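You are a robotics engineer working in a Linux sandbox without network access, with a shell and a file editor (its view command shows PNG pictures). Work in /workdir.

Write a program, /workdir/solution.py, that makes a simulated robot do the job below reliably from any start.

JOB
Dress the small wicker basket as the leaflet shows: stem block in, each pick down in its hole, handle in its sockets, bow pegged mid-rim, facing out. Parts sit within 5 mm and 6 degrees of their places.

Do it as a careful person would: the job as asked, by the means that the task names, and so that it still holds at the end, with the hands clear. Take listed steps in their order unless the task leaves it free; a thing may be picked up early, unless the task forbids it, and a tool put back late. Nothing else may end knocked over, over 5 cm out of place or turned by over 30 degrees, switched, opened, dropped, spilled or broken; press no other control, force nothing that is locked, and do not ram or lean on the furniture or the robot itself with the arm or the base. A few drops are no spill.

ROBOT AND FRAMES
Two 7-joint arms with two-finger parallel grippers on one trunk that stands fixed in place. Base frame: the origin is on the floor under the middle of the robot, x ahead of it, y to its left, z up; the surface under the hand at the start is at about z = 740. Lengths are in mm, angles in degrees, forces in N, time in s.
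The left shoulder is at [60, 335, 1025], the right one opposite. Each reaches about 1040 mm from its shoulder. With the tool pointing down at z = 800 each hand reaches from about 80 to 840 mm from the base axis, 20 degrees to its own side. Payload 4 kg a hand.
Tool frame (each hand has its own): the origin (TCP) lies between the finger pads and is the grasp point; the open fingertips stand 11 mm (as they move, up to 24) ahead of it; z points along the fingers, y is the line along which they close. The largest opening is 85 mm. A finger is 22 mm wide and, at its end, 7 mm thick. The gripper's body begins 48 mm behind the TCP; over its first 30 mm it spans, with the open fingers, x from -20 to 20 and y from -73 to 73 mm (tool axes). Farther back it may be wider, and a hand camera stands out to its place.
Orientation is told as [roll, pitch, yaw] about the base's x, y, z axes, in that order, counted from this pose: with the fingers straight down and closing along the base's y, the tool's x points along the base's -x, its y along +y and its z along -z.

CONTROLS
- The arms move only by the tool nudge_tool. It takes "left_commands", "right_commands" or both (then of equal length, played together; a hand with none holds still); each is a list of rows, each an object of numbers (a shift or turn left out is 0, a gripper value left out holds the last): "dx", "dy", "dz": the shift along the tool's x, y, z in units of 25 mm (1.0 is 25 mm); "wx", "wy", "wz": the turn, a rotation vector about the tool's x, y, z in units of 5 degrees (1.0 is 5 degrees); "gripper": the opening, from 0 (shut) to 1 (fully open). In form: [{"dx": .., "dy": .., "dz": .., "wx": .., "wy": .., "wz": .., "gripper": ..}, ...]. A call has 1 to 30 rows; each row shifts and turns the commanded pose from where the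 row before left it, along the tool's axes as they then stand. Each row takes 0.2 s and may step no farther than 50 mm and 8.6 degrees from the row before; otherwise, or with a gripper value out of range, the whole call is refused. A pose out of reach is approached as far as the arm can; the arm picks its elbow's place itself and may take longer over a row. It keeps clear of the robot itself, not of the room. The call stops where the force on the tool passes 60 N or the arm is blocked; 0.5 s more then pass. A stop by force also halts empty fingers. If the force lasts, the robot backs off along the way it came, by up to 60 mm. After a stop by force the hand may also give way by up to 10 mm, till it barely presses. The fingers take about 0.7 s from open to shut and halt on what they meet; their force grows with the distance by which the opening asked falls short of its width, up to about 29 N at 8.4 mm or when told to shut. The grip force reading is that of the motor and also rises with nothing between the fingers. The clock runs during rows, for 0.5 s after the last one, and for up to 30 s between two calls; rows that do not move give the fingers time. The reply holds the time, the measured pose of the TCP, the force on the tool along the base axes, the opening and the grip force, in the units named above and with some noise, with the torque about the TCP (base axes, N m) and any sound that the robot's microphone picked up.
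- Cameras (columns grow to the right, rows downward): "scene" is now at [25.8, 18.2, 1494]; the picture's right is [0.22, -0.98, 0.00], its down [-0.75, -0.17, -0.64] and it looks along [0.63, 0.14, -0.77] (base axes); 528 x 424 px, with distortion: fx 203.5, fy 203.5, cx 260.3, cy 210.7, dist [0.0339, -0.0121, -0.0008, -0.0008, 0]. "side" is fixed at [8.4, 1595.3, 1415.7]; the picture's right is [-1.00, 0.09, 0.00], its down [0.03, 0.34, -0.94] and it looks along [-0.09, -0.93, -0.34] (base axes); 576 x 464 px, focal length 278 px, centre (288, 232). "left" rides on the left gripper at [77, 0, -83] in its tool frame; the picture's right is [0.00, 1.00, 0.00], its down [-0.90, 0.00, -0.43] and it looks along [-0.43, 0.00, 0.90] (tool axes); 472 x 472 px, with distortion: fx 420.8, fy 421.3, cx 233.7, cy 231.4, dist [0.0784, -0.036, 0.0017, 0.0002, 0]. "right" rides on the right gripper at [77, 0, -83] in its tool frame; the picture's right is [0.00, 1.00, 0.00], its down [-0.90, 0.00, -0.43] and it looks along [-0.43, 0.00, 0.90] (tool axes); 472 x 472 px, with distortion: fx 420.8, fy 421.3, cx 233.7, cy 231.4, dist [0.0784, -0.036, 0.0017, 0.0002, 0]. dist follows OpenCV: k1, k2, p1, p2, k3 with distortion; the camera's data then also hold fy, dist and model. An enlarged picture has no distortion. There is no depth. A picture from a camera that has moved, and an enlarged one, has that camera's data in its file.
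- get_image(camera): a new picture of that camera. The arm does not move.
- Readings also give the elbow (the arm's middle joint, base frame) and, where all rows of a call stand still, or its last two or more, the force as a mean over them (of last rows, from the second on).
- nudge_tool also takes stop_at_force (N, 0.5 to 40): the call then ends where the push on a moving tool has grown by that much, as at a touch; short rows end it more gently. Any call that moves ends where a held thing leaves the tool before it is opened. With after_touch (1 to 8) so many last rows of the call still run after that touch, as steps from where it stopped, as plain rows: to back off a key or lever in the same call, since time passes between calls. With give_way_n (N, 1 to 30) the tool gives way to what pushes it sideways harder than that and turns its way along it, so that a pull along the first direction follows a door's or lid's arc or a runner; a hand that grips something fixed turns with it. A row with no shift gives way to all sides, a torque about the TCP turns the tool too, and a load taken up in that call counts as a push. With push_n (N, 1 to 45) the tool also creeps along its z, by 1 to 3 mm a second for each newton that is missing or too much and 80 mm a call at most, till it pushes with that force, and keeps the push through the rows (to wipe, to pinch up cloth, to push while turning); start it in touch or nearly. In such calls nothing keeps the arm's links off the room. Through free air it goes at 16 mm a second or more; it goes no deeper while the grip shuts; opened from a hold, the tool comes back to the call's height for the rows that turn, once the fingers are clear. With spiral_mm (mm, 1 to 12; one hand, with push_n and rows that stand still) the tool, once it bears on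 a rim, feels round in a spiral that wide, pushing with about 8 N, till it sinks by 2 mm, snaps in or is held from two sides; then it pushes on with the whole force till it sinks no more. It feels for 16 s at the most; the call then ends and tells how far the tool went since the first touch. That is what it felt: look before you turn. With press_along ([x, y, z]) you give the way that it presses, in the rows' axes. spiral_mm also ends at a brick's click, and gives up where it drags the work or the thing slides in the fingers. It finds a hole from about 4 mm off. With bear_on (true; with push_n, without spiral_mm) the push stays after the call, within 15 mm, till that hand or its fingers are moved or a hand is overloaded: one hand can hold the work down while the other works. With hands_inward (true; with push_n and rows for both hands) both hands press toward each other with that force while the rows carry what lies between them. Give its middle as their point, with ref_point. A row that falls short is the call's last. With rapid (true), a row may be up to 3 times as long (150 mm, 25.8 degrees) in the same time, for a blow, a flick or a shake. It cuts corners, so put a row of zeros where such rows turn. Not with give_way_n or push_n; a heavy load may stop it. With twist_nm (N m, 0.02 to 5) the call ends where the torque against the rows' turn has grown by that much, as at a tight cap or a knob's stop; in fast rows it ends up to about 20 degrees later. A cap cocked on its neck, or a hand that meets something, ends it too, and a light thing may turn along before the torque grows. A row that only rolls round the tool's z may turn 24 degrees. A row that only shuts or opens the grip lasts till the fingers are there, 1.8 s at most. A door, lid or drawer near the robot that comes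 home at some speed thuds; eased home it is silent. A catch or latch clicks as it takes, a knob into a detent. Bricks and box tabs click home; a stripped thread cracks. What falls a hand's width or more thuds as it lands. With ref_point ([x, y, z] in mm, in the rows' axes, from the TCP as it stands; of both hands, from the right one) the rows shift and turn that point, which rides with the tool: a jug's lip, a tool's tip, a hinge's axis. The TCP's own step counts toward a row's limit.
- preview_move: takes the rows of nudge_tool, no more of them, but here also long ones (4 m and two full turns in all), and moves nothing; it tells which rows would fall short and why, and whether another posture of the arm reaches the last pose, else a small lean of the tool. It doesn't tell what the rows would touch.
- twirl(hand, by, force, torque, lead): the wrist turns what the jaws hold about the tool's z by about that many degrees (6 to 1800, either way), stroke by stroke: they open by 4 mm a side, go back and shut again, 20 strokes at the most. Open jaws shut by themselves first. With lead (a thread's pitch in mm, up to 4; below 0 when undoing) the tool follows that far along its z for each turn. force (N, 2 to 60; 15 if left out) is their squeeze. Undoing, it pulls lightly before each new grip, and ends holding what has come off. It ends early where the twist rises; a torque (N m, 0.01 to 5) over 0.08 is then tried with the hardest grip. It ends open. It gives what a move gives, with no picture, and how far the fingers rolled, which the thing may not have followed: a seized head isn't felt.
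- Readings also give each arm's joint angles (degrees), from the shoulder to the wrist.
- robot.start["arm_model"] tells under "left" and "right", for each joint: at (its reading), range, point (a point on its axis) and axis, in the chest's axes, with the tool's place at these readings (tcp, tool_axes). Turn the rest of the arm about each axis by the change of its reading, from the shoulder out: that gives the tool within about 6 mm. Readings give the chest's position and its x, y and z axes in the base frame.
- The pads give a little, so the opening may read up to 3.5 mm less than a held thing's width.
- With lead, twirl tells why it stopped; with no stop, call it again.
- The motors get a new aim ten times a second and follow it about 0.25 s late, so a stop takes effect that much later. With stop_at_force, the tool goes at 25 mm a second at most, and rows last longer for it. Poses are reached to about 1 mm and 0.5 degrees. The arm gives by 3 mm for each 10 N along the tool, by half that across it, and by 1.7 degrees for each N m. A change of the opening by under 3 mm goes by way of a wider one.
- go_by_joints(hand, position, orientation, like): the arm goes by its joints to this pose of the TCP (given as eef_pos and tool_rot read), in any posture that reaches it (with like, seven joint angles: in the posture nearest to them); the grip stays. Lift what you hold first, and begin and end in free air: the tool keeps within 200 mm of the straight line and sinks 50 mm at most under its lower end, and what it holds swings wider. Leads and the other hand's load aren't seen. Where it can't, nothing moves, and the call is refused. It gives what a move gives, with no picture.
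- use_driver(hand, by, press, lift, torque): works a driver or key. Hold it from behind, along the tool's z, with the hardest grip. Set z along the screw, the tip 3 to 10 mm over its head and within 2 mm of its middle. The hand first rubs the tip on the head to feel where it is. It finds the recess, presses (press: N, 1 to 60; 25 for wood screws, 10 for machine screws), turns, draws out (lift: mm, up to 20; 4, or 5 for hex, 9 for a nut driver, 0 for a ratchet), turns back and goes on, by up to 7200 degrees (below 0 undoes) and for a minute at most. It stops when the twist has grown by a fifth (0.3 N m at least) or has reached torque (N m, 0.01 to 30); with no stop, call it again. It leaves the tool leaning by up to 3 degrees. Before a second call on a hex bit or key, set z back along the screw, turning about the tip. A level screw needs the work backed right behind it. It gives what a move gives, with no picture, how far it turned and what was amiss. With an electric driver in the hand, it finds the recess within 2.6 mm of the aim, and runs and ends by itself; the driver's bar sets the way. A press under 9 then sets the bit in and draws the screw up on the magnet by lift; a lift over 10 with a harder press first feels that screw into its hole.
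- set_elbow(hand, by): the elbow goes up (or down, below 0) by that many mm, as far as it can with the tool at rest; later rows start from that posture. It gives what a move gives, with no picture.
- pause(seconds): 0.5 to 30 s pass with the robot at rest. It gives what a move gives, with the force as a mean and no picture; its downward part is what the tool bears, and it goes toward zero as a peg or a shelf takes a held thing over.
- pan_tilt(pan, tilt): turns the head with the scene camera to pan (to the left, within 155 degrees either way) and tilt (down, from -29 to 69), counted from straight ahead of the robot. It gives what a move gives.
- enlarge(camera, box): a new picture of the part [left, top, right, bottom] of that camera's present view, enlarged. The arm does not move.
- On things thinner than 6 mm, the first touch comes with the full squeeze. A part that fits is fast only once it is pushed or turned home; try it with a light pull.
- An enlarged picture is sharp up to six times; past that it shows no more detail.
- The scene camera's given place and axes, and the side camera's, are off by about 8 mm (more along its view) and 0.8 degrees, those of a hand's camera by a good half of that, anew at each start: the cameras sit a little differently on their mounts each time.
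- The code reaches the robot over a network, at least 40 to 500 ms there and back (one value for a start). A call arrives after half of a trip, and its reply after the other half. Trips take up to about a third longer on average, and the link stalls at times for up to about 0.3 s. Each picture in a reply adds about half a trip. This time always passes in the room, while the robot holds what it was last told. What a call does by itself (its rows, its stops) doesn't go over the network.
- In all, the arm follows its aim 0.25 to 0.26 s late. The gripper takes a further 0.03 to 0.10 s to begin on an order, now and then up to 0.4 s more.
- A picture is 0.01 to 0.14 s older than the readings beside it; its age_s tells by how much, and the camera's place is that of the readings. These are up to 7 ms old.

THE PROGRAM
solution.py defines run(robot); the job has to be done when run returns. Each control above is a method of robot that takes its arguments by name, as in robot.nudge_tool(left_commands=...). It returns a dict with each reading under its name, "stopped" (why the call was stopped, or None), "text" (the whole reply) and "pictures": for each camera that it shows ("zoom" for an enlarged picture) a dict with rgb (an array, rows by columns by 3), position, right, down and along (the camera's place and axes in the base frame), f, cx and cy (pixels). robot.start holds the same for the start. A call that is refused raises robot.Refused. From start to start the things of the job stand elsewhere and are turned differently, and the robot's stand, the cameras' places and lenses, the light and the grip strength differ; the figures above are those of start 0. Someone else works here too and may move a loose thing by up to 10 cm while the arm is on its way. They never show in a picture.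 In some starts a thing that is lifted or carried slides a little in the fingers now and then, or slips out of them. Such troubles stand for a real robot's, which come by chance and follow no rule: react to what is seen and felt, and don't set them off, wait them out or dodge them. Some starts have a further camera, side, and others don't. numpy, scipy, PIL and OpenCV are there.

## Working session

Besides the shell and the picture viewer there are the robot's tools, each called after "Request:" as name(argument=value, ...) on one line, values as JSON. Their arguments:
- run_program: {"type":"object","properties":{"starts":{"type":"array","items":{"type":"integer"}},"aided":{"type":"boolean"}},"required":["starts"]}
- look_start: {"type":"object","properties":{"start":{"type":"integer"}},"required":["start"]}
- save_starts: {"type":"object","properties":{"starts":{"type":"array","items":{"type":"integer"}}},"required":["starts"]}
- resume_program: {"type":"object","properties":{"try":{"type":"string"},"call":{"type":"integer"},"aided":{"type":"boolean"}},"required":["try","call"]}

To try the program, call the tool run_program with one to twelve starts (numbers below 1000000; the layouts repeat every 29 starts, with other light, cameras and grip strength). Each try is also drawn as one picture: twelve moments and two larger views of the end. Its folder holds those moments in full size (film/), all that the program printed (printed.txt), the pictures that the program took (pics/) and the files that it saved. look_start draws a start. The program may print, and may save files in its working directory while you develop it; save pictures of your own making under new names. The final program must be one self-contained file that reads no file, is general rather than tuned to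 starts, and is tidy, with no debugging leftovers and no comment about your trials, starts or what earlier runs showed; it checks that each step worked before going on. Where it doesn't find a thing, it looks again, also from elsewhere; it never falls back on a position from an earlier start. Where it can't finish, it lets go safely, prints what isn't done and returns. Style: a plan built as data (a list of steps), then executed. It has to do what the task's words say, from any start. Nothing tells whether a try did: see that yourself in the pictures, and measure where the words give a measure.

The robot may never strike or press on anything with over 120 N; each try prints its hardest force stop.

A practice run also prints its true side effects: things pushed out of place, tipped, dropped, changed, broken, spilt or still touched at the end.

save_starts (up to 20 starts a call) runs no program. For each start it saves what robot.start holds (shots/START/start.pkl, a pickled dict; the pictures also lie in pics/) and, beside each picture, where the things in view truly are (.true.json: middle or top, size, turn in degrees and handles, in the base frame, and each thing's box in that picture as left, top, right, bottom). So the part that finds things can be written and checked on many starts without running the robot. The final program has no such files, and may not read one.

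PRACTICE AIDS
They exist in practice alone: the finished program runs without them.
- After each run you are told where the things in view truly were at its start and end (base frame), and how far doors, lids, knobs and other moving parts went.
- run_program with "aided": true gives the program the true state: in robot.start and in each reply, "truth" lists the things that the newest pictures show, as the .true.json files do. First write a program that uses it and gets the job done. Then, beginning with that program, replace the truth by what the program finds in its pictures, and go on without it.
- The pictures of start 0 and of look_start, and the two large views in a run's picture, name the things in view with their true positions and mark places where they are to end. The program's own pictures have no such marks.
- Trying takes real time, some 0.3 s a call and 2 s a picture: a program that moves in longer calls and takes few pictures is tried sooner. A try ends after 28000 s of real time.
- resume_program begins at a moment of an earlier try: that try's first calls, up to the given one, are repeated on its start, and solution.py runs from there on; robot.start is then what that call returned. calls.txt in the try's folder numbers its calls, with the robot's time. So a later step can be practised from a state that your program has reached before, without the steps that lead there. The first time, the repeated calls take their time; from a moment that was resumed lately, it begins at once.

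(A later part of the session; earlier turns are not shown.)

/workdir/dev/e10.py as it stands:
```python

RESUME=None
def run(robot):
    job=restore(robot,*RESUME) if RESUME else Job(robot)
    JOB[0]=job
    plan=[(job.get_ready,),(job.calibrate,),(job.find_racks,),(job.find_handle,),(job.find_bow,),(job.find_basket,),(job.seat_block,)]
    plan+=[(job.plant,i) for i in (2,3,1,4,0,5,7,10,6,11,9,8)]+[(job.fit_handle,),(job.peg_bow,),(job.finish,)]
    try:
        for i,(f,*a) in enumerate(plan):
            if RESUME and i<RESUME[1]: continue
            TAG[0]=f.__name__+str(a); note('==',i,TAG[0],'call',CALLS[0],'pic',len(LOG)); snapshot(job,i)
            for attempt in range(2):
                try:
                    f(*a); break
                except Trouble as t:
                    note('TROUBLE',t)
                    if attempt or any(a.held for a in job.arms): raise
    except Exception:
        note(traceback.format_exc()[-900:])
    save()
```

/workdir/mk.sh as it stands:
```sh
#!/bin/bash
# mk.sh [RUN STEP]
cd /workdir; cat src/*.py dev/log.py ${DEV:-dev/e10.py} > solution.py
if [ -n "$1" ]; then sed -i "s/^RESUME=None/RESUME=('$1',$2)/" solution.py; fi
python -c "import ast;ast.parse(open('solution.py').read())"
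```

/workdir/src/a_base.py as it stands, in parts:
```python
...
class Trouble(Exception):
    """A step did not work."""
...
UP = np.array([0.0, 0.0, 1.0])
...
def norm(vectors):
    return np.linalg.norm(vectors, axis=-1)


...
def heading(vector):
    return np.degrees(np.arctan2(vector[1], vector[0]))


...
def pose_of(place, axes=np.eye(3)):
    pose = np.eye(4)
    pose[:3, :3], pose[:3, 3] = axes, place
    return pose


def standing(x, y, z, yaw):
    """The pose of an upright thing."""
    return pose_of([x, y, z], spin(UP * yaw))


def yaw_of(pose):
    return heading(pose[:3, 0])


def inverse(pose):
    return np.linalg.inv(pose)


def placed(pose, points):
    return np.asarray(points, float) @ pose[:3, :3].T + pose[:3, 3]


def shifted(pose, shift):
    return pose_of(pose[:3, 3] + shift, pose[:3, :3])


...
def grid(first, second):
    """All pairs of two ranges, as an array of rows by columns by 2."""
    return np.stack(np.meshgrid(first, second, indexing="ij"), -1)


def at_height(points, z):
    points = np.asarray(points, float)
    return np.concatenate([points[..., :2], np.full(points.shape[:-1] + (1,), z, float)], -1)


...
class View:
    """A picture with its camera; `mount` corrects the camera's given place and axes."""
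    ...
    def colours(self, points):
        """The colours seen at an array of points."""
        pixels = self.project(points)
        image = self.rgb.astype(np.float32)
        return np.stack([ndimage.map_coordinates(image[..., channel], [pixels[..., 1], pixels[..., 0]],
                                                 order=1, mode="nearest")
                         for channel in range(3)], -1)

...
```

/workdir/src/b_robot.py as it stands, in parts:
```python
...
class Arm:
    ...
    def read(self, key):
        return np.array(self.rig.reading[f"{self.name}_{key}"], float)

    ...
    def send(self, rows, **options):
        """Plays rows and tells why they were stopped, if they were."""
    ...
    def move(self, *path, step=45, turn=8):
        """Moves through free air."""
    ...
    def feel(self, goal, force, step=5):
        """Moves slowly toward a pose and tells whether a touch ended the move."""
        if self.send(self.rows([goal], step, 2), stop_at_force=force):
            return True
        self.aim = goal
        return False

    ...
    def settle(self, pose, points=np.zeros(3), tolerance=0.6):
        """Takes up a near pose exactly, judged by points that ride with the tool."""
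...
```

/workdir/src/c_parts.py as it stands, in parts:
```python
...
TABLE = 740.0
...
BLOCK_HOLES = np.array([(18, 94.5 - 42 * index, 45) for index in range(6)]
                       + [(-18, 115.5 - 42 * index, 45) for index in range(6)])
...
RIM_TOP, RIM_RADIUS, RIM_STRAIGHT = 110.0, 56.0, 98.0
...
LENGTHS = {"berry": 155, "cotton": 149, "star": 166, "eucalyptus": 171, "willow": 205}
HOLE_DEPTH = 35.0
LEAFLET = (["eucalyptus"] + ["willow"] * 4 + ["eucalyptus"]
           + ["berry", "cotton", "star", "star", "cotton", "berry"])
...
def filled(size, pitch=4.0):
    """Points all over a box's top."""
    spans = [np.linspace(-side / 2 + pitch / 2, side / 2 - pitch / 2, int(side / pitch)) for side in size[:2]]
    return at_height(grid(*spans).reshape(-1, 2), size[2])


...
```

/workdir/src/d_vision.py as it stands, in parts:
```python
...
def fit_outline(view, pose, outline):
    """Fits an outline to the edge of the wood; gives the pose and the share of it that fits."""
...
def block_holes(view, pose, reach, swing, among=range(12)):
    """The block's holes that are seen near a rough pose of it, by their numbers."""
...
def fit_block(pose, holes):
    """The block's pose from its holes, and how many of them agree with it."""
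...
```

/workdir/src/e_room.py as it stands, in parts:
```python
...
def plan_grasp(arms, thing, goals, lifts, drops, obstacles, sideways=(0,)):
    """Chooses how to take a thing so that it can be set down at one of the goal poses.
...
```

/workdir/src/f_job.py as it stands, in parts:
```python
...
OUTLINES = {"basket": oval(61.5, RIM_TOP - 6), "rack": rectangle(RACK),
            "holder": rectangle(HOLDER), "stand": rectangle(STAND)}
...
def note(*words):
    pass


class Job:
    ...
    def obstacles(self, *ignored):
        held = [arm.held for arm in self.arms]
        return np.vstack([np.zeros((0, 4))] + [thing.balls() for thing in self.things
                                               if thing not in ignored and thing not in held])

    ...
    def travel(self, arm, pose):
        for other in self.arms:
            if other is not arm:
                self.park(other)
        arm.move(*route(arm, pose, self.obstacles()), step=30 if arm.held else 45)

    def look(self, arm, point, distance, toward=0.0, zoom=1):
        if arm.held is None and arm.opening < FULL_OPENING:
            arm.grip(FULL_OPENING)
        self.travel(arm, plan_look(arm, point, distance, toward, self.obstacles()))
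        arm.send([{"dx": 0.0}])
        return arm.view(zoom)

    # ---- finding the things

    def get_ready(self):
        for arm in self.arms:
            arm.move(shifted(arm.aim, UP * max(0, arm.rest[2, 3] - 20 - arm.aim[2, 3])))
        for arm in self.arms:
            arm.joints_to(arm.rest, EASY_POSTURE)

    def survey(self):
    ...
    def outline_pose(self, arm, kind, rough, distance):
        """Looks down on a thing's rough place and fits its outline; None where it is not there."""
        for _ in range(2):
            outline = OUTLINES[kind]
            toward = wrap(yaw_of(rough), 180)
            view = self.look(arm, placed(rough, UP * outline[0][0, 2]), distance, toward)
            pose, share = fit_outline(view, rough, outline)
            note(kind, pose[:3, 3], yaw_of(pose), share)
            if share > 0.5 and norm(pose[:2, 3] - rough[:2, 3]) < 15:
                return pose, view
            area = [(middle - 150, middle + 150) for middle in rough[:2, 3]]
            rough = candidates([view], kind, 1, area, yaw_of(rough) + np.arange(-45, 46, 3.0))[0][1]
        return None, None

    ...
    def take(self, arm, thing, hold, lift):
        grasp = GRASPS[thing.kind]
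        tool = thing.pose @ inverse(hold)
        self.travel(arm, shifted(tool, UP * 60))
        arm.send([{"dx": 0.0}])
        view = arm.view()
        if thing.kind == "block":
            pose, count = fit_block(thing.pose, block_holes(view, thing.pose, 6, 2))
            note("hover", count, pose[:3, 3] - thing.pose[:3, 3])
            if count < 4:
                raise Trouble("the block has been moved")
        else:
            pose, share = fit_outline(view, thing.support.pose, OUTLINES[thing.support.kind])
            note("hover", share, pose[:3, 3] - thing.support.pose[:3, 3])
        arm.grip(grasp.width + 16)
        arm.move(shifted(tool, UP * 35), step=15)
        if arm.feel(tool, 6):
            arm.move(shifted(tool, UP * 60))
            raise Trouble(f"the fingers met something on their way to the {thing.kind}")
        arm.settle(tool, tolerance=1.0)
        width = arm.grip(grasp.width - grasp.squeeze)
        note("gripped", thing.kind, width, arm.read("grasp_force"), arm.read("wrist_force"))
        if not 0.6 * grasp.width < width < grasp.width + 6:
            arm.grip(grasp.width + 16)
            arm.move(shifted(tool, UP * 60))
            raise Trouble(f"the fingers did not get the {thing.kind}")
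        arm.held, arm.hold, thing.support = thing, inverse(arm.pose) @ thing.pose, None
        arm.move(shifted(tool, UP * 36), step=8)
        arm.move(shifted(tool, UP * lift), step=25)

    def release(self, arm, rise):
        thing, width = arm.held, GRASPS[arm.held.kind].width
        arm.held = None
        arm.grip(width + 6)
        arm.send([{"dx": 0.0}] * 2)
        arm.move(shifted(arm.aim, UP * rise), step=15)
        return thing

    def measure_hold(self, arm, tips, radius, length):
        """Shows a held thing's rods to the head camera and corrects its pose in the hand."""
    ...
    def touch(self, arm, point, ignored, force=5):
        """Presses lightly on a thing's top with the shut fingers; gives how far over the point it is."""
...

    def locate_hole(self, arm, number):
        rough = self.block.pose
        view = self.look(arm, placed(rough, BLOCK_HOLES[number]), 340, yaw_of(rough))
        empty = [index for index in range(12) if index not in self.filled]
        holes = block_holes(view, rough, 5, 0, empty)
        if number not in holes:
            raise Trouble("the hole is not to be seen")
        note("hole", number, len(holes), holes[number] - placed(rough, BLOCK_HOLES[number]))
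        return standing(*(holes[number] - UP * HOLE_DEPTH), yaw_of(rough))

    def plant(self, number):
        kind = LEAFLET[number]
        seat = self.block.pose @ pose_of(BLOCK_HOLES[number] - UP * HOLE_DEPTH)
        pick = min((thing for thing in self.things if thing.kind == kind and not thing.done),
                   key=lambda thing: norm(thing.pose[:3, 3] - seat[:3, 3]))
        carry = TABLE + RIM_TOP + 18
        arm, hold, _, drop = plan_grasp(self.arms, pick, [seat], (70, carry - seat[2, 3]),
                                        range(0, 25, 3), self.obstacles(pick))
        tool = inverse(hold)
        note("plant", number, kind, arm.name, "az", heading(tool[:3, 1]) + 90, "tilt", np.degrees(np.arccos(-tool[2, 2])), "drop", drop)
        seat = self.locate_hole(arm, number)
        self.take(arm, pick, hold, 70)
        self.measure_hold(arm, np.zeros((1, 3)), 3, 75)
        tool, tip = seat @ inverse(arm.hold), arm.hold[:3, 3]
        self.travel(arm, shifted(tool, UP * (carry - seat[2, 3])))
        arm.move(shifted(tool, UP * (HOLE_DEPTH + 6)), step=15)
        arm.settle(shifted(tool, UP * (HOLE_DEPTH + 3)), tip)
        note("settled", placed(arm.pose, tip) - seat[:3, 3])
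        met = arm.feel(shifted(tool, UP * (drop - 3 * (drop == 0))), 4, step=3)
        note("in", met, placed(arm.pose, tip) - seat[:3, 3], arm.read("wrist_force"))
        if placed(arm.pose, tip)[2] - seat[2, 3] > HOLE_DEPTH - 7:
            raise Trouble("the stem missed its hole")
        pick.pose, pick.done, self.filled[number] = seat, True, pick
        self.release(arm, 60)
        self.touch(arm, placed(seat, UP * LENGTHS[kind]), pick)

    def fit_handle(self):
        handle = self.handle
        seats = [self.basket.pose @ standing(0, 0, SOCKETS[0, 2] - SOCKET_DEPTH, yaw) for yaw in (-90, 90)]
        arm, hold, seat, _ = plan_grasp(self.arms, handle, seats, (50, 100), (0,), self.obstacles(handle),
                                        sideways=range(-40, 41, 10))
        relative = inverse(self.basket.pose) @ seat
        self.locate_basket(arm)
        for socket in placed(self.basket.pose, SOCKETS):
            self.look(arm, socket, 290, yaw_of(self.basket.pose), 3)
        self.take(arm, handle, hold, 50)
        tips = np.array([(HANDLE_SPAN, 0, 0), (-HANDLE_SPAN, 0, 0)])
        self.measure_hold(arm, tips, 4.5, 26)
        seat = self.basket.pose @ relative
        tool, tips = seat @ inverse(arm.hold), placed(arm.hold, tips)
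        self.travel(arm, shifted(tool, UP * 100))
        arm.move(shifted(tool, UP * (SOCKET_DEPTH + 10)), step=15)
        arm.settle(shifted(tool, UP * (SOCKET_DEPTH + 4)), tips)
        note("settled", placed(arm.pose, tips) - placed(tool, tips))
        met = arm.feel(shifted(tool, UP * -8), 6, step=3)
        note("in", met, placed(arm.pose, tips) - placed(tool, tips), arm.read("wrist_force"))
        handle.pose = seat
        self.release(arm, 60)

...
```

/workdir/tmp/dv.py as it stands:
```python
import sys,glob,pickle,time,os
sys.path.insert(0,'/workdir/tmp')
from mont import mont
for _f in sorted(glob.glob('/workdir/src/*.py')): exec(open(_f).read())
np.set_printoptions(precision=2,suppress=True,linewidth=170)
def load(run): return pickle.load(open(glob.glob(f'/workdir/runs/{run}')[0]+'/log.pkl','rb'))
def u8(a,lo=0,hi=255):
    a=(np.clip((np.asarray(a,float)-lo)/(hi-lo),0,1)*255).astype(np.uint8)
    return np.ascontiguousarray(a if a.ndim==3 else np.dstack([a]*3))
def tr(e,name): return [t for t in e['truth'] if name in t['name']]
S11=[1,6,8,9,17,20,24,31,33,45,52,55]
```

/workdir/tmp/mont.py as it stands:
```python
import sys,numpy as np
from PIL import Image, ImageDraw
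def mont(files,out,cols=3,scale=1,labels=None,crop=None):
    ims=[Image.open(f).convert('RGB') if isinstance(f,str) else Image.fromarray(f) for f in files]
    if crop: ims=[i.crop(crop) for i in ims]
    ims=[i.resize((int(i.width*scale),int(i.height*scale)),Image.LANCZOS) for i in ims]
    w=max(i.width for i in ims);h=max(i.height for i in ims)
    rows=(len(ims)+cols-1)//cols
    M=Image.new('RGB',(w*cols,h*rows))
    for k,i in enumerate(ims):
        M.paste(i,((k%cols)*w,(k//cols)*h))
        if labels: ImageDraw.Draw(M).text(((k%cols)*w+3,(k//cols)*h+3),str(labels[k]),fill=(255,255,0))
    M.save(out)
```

Request:
resume_program(try="014_start0", call=68, aided=true)

```text
start 0: the program ran to its end; ended at 183 s after 26 calls; force stops 1, the hardest at 60 N; side effects: none; picture: runs/018_start0/film.png
truly, at the start (base frame, mm): small wicker basket middle [623.0, 144.0, 795.0], turned -87.0 degrees; drilled stem block middle [488.0, 193.0, 762.0], turned -90.0 degrees; red berry pick middle [495.0, -141.0, 827.0], turned -90.0 degrees; cotton boll pick middle [420.0, 383.0, 825.0], turned -90.0 degrees; yellow star pick middle [421.0, -64.0, 833.0], turned -90.0 degrees; yellow star pick middle [496.0, 460.0, 833.0], turned -90.0 degrees; cotton boll pick middle [420.0, -141.0, 825.0], turned -90.0 degrees; red berry pick middle [421.0, 459.0, 827.0], turned -90.0 degrees; eucalyptus pick middle [494.0, 383.0, 835.0], turned -90.0 degrees; willow leaf pick middle [569.0, -64.0, 853.0], turned -90.0 degrees; willow leaf pick middle [569.0, 460.0, 853.0], turned -90.0 degrees; willow leaf pick middle [569.0, -140.0, 853.0], turned -90.0 degrees; willow leaf pick middle [569.0, 385.0, 853.0], turned -90.0 degrees; eucalyptus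 pick middle [494.0, -65.0, 835.0], turned -90.0 degrees; twisted basket handle middle [555.0, 558.0, 849.0], turned 0.0 degrees; pegged gingham bow middle [539.0, -238.0, 826.0], turned -90.0 degrees
truly, at the end (base frame, mm): small wicker basket middle [655.0, 147.0, 795.0], turned -86.0 degrees; drilled stem block middle [488.0, 193.0, 762.0], turned -90.0 degrees; red berry pick middle [495.0, -141.0, 827.0], turned -90.0 degrees; cotton boll pick middle [420.0, 383.0, 825.0], turned -90.0 degrees; yellow star pick middle [421.0, -64.0, 833.0], turned -90.0 degrees; yellow star pick middle [496.0, 460.0, 833.0], turned -90.0 degrees; cotton boll pick middle [420.0, -141.0, 825.0], turned -90.0 degrees; red berry pick middle [421.0, 459.0, 827.0], turned -90.0 degrees; eucalyptus pick middle [494.0, 383.0, 835.0], turned -90.0 degrees; willow leaf pick middle [569.0, -64.0, 853.0], turned -90.0 degrees; willow leaf pick middle [569.0, 460.0, 853.0], turned -90.0 degrees; willow leaf pick middle [569.0, -140.0, 853.0], turned -90.0 degrees; willow leaf pick middle [569.0, 385.0, 853.0], turned -90.0 degrees; eucalyptus pick middle [494.0, -65.0, 835.0], turned -90.0 degrees; twisted basket handle middle [555.0, 558.0, 849.0], turned 0.0 degrees; pegged gingham bow middle [539.0, -238.0, 826.0], turned -90.0 degrees
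```

```bash
cd /workdir && cat runs/018*/out.txt
```

```text
 126 rack True [ 9.6 -0.1  1.2] [-1.  -0.1  1.8]
 141 stand True [ 0.2 -1.  46.2] [-1.3 -1.6  2.4]
 142 STOP nudge_tool stopped in row 2 (right hand): the force on the tool passed its limit at 60 N (the readings are from after the stop); the commanded pose is now the measured one
 142 the right hand did not arrive: stopped in row 2 (right hand): the force on the tool passed its limit at 60 N (the readings are from after the stop); the commanded pose is now the measured one
 159 holder True [10.9  0.3  2.7] [-1.5 -1.   0.3]
 181 basket False [40.7  0.8 -0.6] [-0.4  0.   0.5]
```

```bash
cd /workdir && python - <<'EOF'
p='src/f_job.py'; s=open(p).read()
s=s.replace('''        arm.send([{"dx": 0.0}])
        view = arm.view()
        if thing.kind == "block":
            pose, count = fit_block(thing.pose, block_holes(view, thing.pose, 6, 2))
            note("hover", count, pose[:3, 3] - thing.pose[:3, 3])
            if count < 4:
                raise Trouble("the block has been moved")
        else:
            pose, share = fit_outline(view, thing.support.pose, OUTLINES[thing.support.kind])
            note("hover", share, pose[:3, 3] - thing.support.pose[:3, 3])
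''','''        if thing.kind == "block":
            arm.send([{"dx": 0.0}])
            pose, count = fit_block(thing.pose, block_holes(arm.view(), thing.pose, 6, 2))
            note("hover", count, pose[:3, 3] - thing.pose[:3, 3])
            if count < 4:
                raise Trouble("the block has been moved")
''')
a=s.index("    def locate_hole"); b=s.index("    def fit_handle")
s=s[:a]+'''    def locate_hole(self, arm, number):
        rough = self.block.pose
        view = self.look(arm, placed(rough, BLOCK_HOLES[number]), 340, yaw_of(rough))
        empty = [index for index in range(12) if index not in self.filled]
        holes = block_holes(view, rough, 5, 0, empty)
        if number not in holes:
            raise Trouble("the hole is not to be seen")
        note("hole", number, len(holes), holes[number] - placed(rough, BLOCK_HOLES[number]))
        return standing(*(holes[number] - UP * HOLE_DEPTH), yaw_of(rough))

    def plant(self, number):
        kind = LEAFLET[number]
        carry = TABLE + RIM_TOP + 18
        if not any(arm.held for arm in self.arms):
            seat = self.block.pose @ pose_of(BLOCK_HOLES[number] - UP * HOLE_DEPTH)
            pick = min((thing for thing in self.things if thing.kind == kind and not thing.done),
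                       key=lambda thing: norm(thing.pose[:3, 3] - seat[:3, 3]))
            arm, hold, _, drop = plan_grasp(self.arms, pick, [seat], (70, carry - seat[2, 3]),
                                            range(0, 25, 3), self.obstacles(pick))
            tool = inverse(hold)
            note("plant", number, kind, arm.name, "az", heading(tool[:3, 1]) + 90, "tilt", np.degrees(np.arccos(-tool[2, 2])), "drop", drop)
            self.target = self.locate_hole(arm, number), drop
            self.take(arm, pick, hold, 70)
        arm = next(arm for arm in self.arms if arm.held)
        pick, (seat, drop) = arm.held, self.target
        self.measure_hold(arm, np.zeros((1, 3)), 3, 75)
        tool, tip = seat @ inverse(arm.hold), arm.hold[:3, 3]
        self.travel(arm, shifted(tool, UP * (carry - seat[2, 3])))
        arm.send([{"dx": 0.0}])
        pose, share = fit_outline(arm.view(), self.basket.pose, OUTLINES["basket"])
        note("hover", share, pose[:3, 3] - self.basket.pose[:3, 3])
        arm.move(shifted(tool, UP * (HOLE_DEPTH + 8)), step=15)
        arm.settle(shifted(tool, UP * (HOLE_DEPTH + 4)), tip)
        met = arm.feel(shifted(tool, UP * (drop - 4 * (drop == 0))), 4, step=3)
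        note("in", met, placed(arm.pose, tip) - seat[:3, 3], arm.read("wrist_force"))
        if placed(arm.pose, tip)[2] - seat[2, 3] > HOLE_DEPTH - 7:
            arm.move(shifted(tool, UP * (carry - seat[2, 3])), step=15)
            raise Trouble("the stem missed its hole")
        pick.pose, pick.done, self.filled[number] = seat, True, pick
        self.release(arm, 60)
        if drop:
            self.touch(arm, placed(seat, UP * LENGTHS[kind]), pick)

'''+s[b:]
open(p,'w').write(s)
p='dev/e10.py'; s=open(p).read()
s=s.replace("range(2)","range(3)").replace("if attempt or any(a.held for a in job.arms): raise","if attempt==2 or isinstance(t,Slipped) or (i>18 and any(a.held for a in job.arms)): raise")
open(p,'w').write(s)
EOF
./mk.sh 014_start0 12
```

```text
(no output)
```

Request:
resume_program(try="014_start0", call=283, aided=true)

```text
start 0: the program ran to its end; ended at 445 s after 10 calls; force stops 0; side effects: none; picture: runs/019_start0/film.png
truly, at the start (base frame, mm): small wicker basket middle [623.0, 144.0, 795.0], turned -87.0 degrees; drilled stem block middle [488.0, 193.0, 762.0], turned -90.0 degrees; red berry pick middle [495.0, -141.0, 827.0], turned -90.0 degrees; cotton boll pick middle [420.0, 383.0, 825.0], turned -90.0 degrees; yellow star pick middle [421.0, -64.0, 833.0], turned -90.0 degrees; yellow star pick middle [496.0, 460.0, 833.0], turned -90.0 degrees; cotton boll pick middle [420.0, -141.0, 825.0], turned -90.0 degrees; red berry pick middle [421.0, 459.0, 827.0], turned -90.0 degrees; eucalyptus pick middle [494.0, 383.0, 835.0], turned -90.0 degrees; willow leaf pick middle [569.0, -64.0, 853.0], turned -90.0 degrees; willow leaf pick middle [569.0, 460.0, 853.0], turned -90.0 degrees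; willow leaf pick middle [569.0, -140.0, 853.0], turned -90.0 degrees; willow leaf pick middle [569.0, 385.0, 853.0], turned -90.0 degrees; eucalyptus pick middle [494.0, -65.0, 835.0], turned -90.0 degrees; twisted basket handle middle [555.0, 558.0, 849.0], turned 0.0 degrees; pegged gingham bow middle [539.0, -238.0, 826.0], turned -90.0 degrees
truly, at the end (base frame, mm): small wicker basket middle [623.0, 144.0, 795.0], turned -87.0 degrees; drilled stem block middle [510.0, 188.0, 762.0], turned -85.0 degrees; red berry pick middle [495.0, -141.0, 827.0], turned -90.0 degrees; cotton boll pick middle [420.0, 383.0, 825.0], turned -90.0 degrees; yellow star pick middle [421.0, -64.0, 833.0], turned -90.0 degrees; yellow star pick middle [496.0, 460.0, 833.0], turned -90.0 degrees; cotton boll pick middle [420.0, -141.0, 825.0], turned -90.0 degrees; red berry pick middle [421.0, 459.0, 827.0], turned -90.0 degrees; eucalyptus pick middle [603.0, 264.0, 824.0], turned -65.0 degrees; willow leaf pick middle [611.0, 180.0, 765.0], turned -3.0 degrees; willow leaf pick middle [641.0, 46.0, 836.0], turned 25.0 degrees; willow leaf pick middle [431.0, 115.0, 753.0], turned -161.0 degrees; willow leaf pick middle [645.0, 163.0, 765.0], turned 13.0 degrees; eucalyptus pick middle [494.0, -65.0, 835.0], turned -90.0 degrees; twisted basket handle middle [555.0, 558.0, 849.0], turned 0.0 degrees; pegged gingham bow middle [539.0, -238.0, 826.0], turned -90.0 degrees
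```

```bash
cd /workdir && cat runs/019*/out.txt
```

```text
   0 == 12 plant[5] call 283 pic 0
   0 plant 5 eucalyptus right az 70.00 tilt 25.00 drop 0
 438 TROUBLE the hole is not to be seen
 438 plant 5 eucalyptus right az 70.00 tilt 25.00 drop 0
 441 TROUBLE the hole is not to be seen
 441 plant 5 eucalyptus right az 70.00 tilt 25.00 drop 0
 445 TROUBLE the hole is not to be seen
 445 Traceback (most recent call last):  File "solution.py", line 1320, in run    f(*a); break    ~^^^^  File "solution.py", line 1184, in plant    self.target = self.locate_hole(arm, number), drop                  ~~~~~~~~~~~~~~~~^^^^^^^^^^^^^  File "solution.py", line 1169, in locate_hole    raise Trouble("the hole is not to be seen")<run_path>.Trouble: the hole is not to be seen
```

```bash
cd /workdir && ./mk.sh && grep -n "^RESUME" solution.py
```

```text
1308:RESUME=None
```

Request:
run_program(starts=[0,1,6,9], aided=true)

```text
start 0: the program ran to its end; ended at 107 s after 68 calls; force stops 0; side effects: none; picture: runs/020_start0/film.png
truly, at the start (base frame, mm): small wicker basket middle [623.0, 144.0, 795.0], turned -87.0 degrees; drilled stem block middle [488.0, 193.0, 762.0], turned -90.0 degrees; red berry pick middle [495.0, -141.0, 827.0], turned -90.0 degrees; cotton boll pick middle [420.0, 383.0, 825.0], turned -90.0 degrees; yellow star pick middle [421.0, -64.0, 833.0], turned -90.0 degrees; yellow star pick middle [496.0, 460.0, 833.0], turned -90.0 degrees; cotton boll pick middle [420.0, -141.0, 825.0], turned -90.0 degrees; red berry pick middle [421.0, 459.0, 827.0], turned -90.0 degrees; eucalyptus pick middle [494.0, 383.0, 835.0], turned -90.0 degrees; willow leaf pick middle [569.0, -64.0, 853.0], turned -90.0 degrees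; willow leaf pick middle [569.0, 460.0, 853.0], turned -90.0 degrees; willow leaf pick middle [569.0, -140.0, 853.0], turned -90.0 degrees; willow leaf pick middle [569.0, 385.0, 853.0], turned -90.0 degrees; eucalyptus pick middle [494.0, -65.0, 835.0], turned -90.0 degrees; twisted basket handle middle [555.0, 558.0, 849.0], turned 0.0 degrees; pegged gingham bow middle [539.0, -238.0, 826.0], turned -90.0 degrees
truly, at the end (base frame, mm): small wicker basket middle [623.0, 144.0, 795.0], turned -87.0 degrees; drilled stem block middle [488.0, 193.0, 762.0], turned -90.0 degrees; red berry pick middle [495.0, -141.0, 827.0], turned -90.0 degrees; cotton boll pick middle [420.0, 383.0, 825.0], turned -90.0 degrees; yellow star pick middle [421.0, -64.0, 833.0], turned -90.0 degrees; yellow star pick middle [496.0, 460.0, 833.0], turned -90.0 degrees; cotton boll pick middle [420.0, -141.0, 825.0], turned -90.0 degrees; red berry pick middle [421.0, 459.0, 827.0], turned -90.0 degrees; eucalyptus pick middle [494.0, 383.0, 835.0], turned -90.0 degrees; willow leaf pick middle [569.0, -64.0, 853.0], turned -90.0 degrees; willow leaf pick middle [569.0, 460.0, 853.0], turned -90.0 degrees; willow leaf pick middle [569.0, -140.0, 853.0], turned -90.0 degrees; willow leaf pick middle [569.0, 385.0, 853.0], turned -90.0 degrees; eucalyptus pick middle [494.0, -65.0, 835.0], turned -90.0 degrees; twisted basket handle middle [555.0, 558.0, 849.0], turned 0.0 degrees; pegged gingham bow middle [539.0, -238.0, 826.0], turned -90.0 degrees

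start 1: the program ran to its end; ended at 138 s after 94 calls; force stops 0; side effects: none; picture: runs/020_start1/film.png
truly, at the start (base frame, mm): small wicker basket middle [655.0, 114.0, 795.0], turned -90.0 degrees; drilled stem block middle [486.0, 92.0, 762.0], turned -72.0 degrees; red berry pick middle [545.0, -191.0, 827.0], turned -90.0 degrees; cotton boll pick middle [470.0, 333.0, 825.0], turned -90.0 degrees; yellow star pick middle [471.0, -114.0, 833.0], turned -90.0 degrees; yellow star pick middle [546.0, 410.0, 833.0], turned -90.0 degrees; cotton boll pick middle [470.0, -191.0, 825.0], turned -90.0 degrees; red berry pick middle [471.0, 409.0, 827.0], turned -90.0 degrees; eucalyptus pick middle [544.0, 333.0, 835.0], turned -90.0 degrees; willow leaf pick middle [619.0, -114.0, 853.0], turned -90.0 degrees; willow leaf pick middle [619.0, 410.0, 853.0], turned -90.0 degrees; willow leaf pick middle [619.0, -190.0, 853.0], turned -90.0 degrees; willow leaf pick middle [619.0, 335.0, 853.0], turned -90.0 degrees; eucalyptus pick middle [544.0, -115.0, 835.0], turned -90.0 degrees; twisted basket handle middle [605.0, 508.0, 849.0], turned 0.0 degrees; pegged gingham bow middle [589.0, -288.0, 826.0], turned -90.0 degrees
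truly, at the end (base frame, mm): small wicker basket middle [655.0, 114.0, 795.0], turned -90.0 degrees; drilled stem block middle [486.0, 92.0, 762.0], turned -72.0 degrees; red berry pick middle [545.0, -191.0, 827.0], turned -90.0 degrees; cotton boll pick middle [470.0, 333.0, 825.0], turned -90.0 degrees; yellow star pick middle [471.0, -114.0, 833.0], turned -90.0 degrees; yellow star pick middle [546.0, 410.0, 833.0], turned -90.0 degrees; cotton boll pick middle [470.0, -191.0, 825.0], turned -90.0 degrees; red berry pick middle [471.0, 409.0, 827.0], turned -90.0 degrees; eucalyptus pick middle [544.0, 333.0, 835.0], turned -90.0 degrees; willow leaf pick middle [619.0, -114.0, 853.0], turned -90.0 degrees; willow leaf pick middle [619.0, 410.0, 853.0], turned -90.0 degrees; willow leaf pick middle [619.0, -190.0, 853.0], turned -90.0 degrees; willow leaf pick middle [619.0, 335.0, 853.0], turned -90.0 degrees; eucalyptus pick middle [544.0, -115.0, 835.0], turned -90.0 degrees; twisted basket handle middle [605.0, 508.0, 849.0], turned 0.0 degrees; pegged gingham bow middle [589.0, -288.0, 826.0], turned -90.0 degrees

start 6: the program ran to its end; ended at 120 s after 78 calls; force stops 0; side effects: none; picture: runs/020_start6/film.png
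truly, at the start (base frame, mm): small wicker basket middle [666.0, 147.0, 795.0], turned -86.0 degrees; drilled stem block middle [532.0, 220.0, 762.0], turned -93.0 degrees; red berry pick middle [595.0, -141.0, 827.0], turned -90.0 degrees; cotton boll pick middle [520.0, 383.0, 825.0], turned -90.0 degrees; yellow star pick middle [521.0, -64.0, 833.0], turned -90.0 degrees; yellow star pick middle [596.0, 460.0, 833.0], turned -90.0 degrees; cotton boll pick middle [520.0, -141.0, 825.0], turned -90.0 degrees; red berry pick middle [521.0, 459.0, 827.0], turned -90.0 degrees; eucalyptus pick middle [594.0, 383.0, 835.0], turned -90.0 degrees; willow leaf pick middle [669.0, -64.0, 853.0], turned -90.0 degrees; willow leaf pick middle [669.0, 460.0, 853.0], turned -90.0 degrees; willow leaf pick middle [669.0, -140.0, 853.0], turned -90.0 degrees; willow leaf pick middle [669.0, 385.0, 853.0], turned -90.0 degrees; eucalyptus pick middle [594.0, -65.0, 835.0], turned -90.0 degrees; twisted basket handle middle [655.0, 558.0, 849.0], turned 0.0 degrees; pegged gingham bow middle [639.0, -238.0, 826.0], turned -90.0 degrees
truly, at the end (base frame, mm): small wicker basket middle [666.0, 147.0, 795.0], turned -86.0 degrees; drilled stem block middle [532.0, 220.0, 762.0], turned -93.0 degrees; red berry pick middle [595.0, -141.0, 827.0], turned -90.0 degrees; cotton boll pick middle [520.0, 383.0, 825.0], turned -90.0 degrees; yellow star pick middle [521.0, -64.0, 833.0], turned -90.0 degrees; yellow star pick middle [596.0, 460.0, 833.0], turned -90.0 degrees; cotton boll pick middle [520.0, -141.0, 825.0], turned -90.0 degrees; red berry pick middle [521.0, 459.0, 827.0], turned -90.0 degrees; eucalyptus pick middle [594.0, 383.0, 835.0], turned -90.0 degrees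; willow leaf pick middle [669.0, -64.0, 853.0], turned -90.0 degrees; willow leaf pick middle [669.0, 460.0, 853.0], turned -90.0 degrees; willow leaf pick middle [669.0, -140.0, 853.0], turned -90.0 degrees; willow leaf pick middle [669.0, 385.0, 853.0], turned -90.0 degrees; eucalyptus pick middle [594.0, -65.0, 835.0], turned -90.0 degrees; twisted basket handle middle [655.0, 558.0, 849.0], turned 0.0 degrees; pegged gingham bow middle [639.0, -238.0, 826.0], turned -90.0 degrees

start 9: the program ran to its end; ended at 554 s after 337 calls; force stops 0; side effects: cotton pick is still touched; picture: runs/020_start9/film.png
truly, at the start (base frame, mm): small wicker basket middle [549.0, 57.0, 795.0], turned -93.0 degrees; drilled stem block middle [401.0, 35.0, 762.0], turned -87.0 degrees; red berry pick middle [495.0, -241.0, 827.0], turned -90.0 degrees; cotton boll pick middle [420.0, 283.0, 825.0], turned -90.0 degrees; yellow star pick middle [421.0, -164.0, 833.0], turned -90.0 degrees; yellow star pick middle [496.0, 360.0, 833.0], turned -90.0 degrees; cotton boll pick middle [420.0, -241.0, 825.0], turned -90.0 degrees; red berry pick middle [421.0, 359.0, 827.0], turned -90.0 degrees; eucalyptus pick middle [494.0, 283.0, 835.0], turned -90.0 degrees; willow leaf pick middle [569.0, -164.0, 853.0], turned -90.0 degrees; willow leaf pick middle [569.0, 360.0, 853.0], turned -90.0 degrees; willow leaf pick middle [569.0, -240.0, 853.0], turned -90.0 degrees; willow leaf pick middle [569.0, 285.0, 853.0], turned -90.0 degrees; eucalyptus pick middle [494.0, -165.0, 835.0], turned -90.0 degrees; twisted basket handle middle [555.0, 458.0, 849.0], turned 0.0 degrees; pegged gingham bow middle [539.0, -338.0, 826.0], turned -90.0 degrees
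truly, at the end (base frame, mm): small wicker basket middle [549.0, 57.0, 795.0], turned -93.0 degrees; drilled stem block middle [548.0, 57.0, 768.0], turned -93.0 degrees; red berry pick middle [495.0, -241.0, 827.0], turned -90.0 degrees; cotton boll pick middle [534.0, 130.0, 831.0], turned -94.0 degrees; yellow star pick middle [421.0, -164.0, 833.0], turned -90.0 degrees; yellow star pick middle [496.0, 360.0, 833.0], turned -90.0 degrees; cotton boll pick middle [420.0, -241.0, 824.0], turned -90.0 degrees; red berry pick middle [421.0, 359.0, 827.0], turned -90.0 degrees; eucalyptus pick middle [570.0, 150.0, 842.0], turned -94.0 degrees; willow leaf pick middle [562.0, 25.0, 860.0], turned -93.0 degrees; willow leaf pick middle [571.0, 107.0, 860.0], turned -93.0 degrees; willow leaf pick middle [560.0, -17.0, 860.0], turned -94.0 degrees; willow leaf pick middle [569.0, 66.0, 860.0], turned -94.0 degrees; eucalyptus pick middle [559.0, -61.0, 842.0], turned -94.0 degrees; twisted basket handle middle [555.0, 458.0, 849.0], turned 0.0 degrees; pegged gingham bow middle [539.0, -338.0, 826.0], turned -90.0 degrees
```

```bash
cd /workdir; for s in 0 1 6; do echo "--- $s"; grep -v -E "^ *[0-9]+ (cotton|star|berry|eucalyptus|willow) " runs/020_start$s/out.txt | cut -c1-200 | tail -14; done; echo; sed -n '/seat_block/,$p' runs/020_start9/out.txt | grep -v == | cut -c1-300 | tail -42
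```

```text
--- 0
  76 == 2 find_racks[] call 50 pic 18
  82 rack [ 494.8 -102.8  740. ] -0.26 0.63
  88 rack [494.5 422.3 740. ] 0.11 0.65
  88 == 3 find_handle[] call 57 pic 20
  92 holder [554.5 555.6 740. ] 0.07 0.54
  92 == 4 find_bow[] call 60 pic 21
  98 stand [ 545.2 -235.9  740. ] -0.10 0.93
  98 == 5 find_basket[] call 64 pic 22
 107 basket [621.9 144.8 740. ] 3.13 0.98
 107 == 6 seat_block[] call 68 pic 23
 107 TROUBLE no way to take the block and set it down
 107 TROUBLE no way to take the block and set it down
 107 TROUBLE no way to take the block and set it down
 107 Traceback (most recent call last):  File "solution.py", line 1320, in run    f(*a); break    ~^^^^  File "solution.py", line 1144, in seat_block    arm, hold, _, drop = plan_grasp(self.arms, bloc
--- 1
   0 == 0 get_ready[] call 0 pic 0
  15 == 1 calibrate[] call 4 pic 0
  61 TROUBLE too few views of the block's holes
  92 TROUBLE too few views of the block's holes
 138 TROUBLE too few views of the block's holes
 138 Traceback (most recent call last):  File "solution.py", line 1320, in run    f(*a); break    ~^^^^  File "solution.py", line 974, in calibrate    pose = self.calibrate_arm(arm, pose)  File "solut
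--- 6
   0 == 0 get_ready[] call 0 pic 0
  18 == 1 calibrate[] call 4 pic 0
  49 TROUBLE too few views of the block's holes
  84 TROUBLE too few views of the block's holes
 119 TROUBLE too few views of the block's holes
 119 Traceback (most recent call last):  File "solution.py", line 1320, in run    f(*a); break    ~^^^^  File "solution.py", line 974, in calibrate    pose = self.calibrate_arm(arm, pose)  File "solut

 210 plant 3 willow right az 60.00 tilt 10.00 drop 0
 220 hole 3 11 [ 0.1 -1.1  0. ]
 230 gripped willow 40.20 23.4 [0.1 0.5 0.6]
 245 hold 3 [[ 0.8  1.9 -0.3]] [0.5 0.  0. ] 0.33
 251 hover 0.60 [ 0.  -1.2  0. ]
 258 in True [-0.1  0.4  0.7] [0.2 0.1 0.9]
 262 plant 1 willow left az 260.00 tilt 10.00 drop 0
 272 hole 1 7 [-0.3 -0.1  0. ]
 283 gripped willow 37.20 22.0 [ 0.  -0.2  0. ]
 299 hold 2 [[0.  0.2 0.8]] [ 0.2 -0.4 -0. ] 0.07
 306 hover 0.54 [0.2 0.8 0. ]
 316 in True [-0.4  0.1  1.7] [0.3 0.  0.6]
 319 plant 4 willow right az 60.00 tilt 10.00 drop 0
 332 hole 4 7 [-0.1 -1.   0. ]
 342 gripped willow 40.30 22.8 [0.5 0.5 0.4]
 358 hold 3 [[ 0.5  1.3 -0.2]] [ 0.1  0.  -0. ] 0.27
 365 hover 0.58 [ 0.2 -1.5  0. ]
 371 in True [-0.2  0.7  0.7] [ 0.6  0.9 -0.2]
 375 plant 0 eucalyptus left az 260.00 tilt 10.00 drop 0
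 386 hole 0 6 [-1.   0.2  0. ]
 396 gripped eucalyptus 30.80 22.6 [-0.2  0.   0.2]
 410 hold 2 [[-0.4  0.   0.4]] [ 0.2 -0.   0. ] 0.01
 416 hover 0.48 [0.4 0.8 0. ]
 422 in True [ 0.9 -0.3  1.2] [ 0.  -0.1  0.4]
 426 plant 5 eucalyptus right az 60.00 tilt 10.00 drop 0
 438 hole 5 3 [ 0.4 -0.9  0. ]
 449 gripped eucalyptus 32.00 23.1 [-0.3  0.1  0. ]
 462 hold 3 [[-0.5  1.9  0.3]] [ 0.7  0.2 -0. ] 0.28
 468 hover 0.45 [ 0.4 -1.4  0. ]
 476 in True [0.5 0.4 1.5] [ 0.7 -0.5  1.7]
 480 plant 7 cotton left az 0.00 tilt 10.00 drop 0
 492 hole 7 6 [-1.   0.1  0. ]
 502 gripped cotton 25.50 1.7 [0.9 0.4 0.2]
 515 hold 3 [[-0.4  0.2  0.6]] [-0.3  0.2 -0. ] 0.10
 520 hover 0.66 [-0.5  0.7  0. ]
 528 in True [ 1.2 -0.1  1.6] [0.3 0.6 0.1]
 532 plant 10 cotton right az 0.00 tilt 10.00 drop 0
 544 hole 10 4 [-0.2 -1.   0. ]
 553 gripped cotton 25.30 4.4 [-0.6 -0.5  1.8]
 554 STOP nudge_tool stopped in row 2 (right hand): the held thing left the tool; the commanded pose is now the measured one
 554 TROUBLE the cotton left the fingers
 554 Traceback (most recent call last):  File "solution.py", line 1320, in run    f(*a); break    ~^^^^  File "solution.py", line 1185, in plant    self.take(arm, pick, hold, 70)    ~~~~~~~~~^^^^^^^^^^^^^^^^^^^^^  File "solution.py", line 1094, in take    arm.move(shifted(tool, UP * 36), step=8)    
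```

```bash
cd /workdir && cat > tmp/t7.py <<'EOF'
exec(open('/workdir/tmp/dv.py').read())
ims=[]
for s in (1,6):
    L=load(f'020_start{s}')
    t=tr(L[3],'block')[0]; pose=standing(*t['centre'][:2],740,t['yaw']+90)
    for i,e in enumerate(L[:17]):
        if e['cam']=='scene': continue
        v=View(e['pic']); h=block_holes(v,pose,30,3); print(s,i,e['cam'],len(h),fit_block(pose,h)[1],end=' | ')
        if i in (4,6,8,12,14):
            g=grid(np.arange(40,-40,-1/4),np.arange(140,-140,-1/4))
            ims.append(u8(v.colours(placed(pose,at_height(g,45)))))
    print()
mont(ims[:8],'/workdir/tmp/a.png',2,0.8)
EOF
python tmp/t7.py
```

```text
1 3 left 12 7 | 1 4 right 4 4 | 1 5 left 11 7 | 1 6 left 12 7 | 1 7 left 11 7 | 1 8 left 12 7 | 1 9 left 12 8 | 1 10 left 12 6 | 1 11 left 12 10 | 1 15 left 12 8 | 1 16 left 12 8 | 
6 3 left 12 8 | 6 4 left 12 8 | 6 5 left 12 8 | 6 6 left 12 8 | 6 7 left 12 8 | 6 8 left 12 8 | 6 9 left 11 10 | 6 13 left 12 8 | 6 14 left 12 8 | 6 15 left 12 8 | 6 16 left 12 8 | 
```

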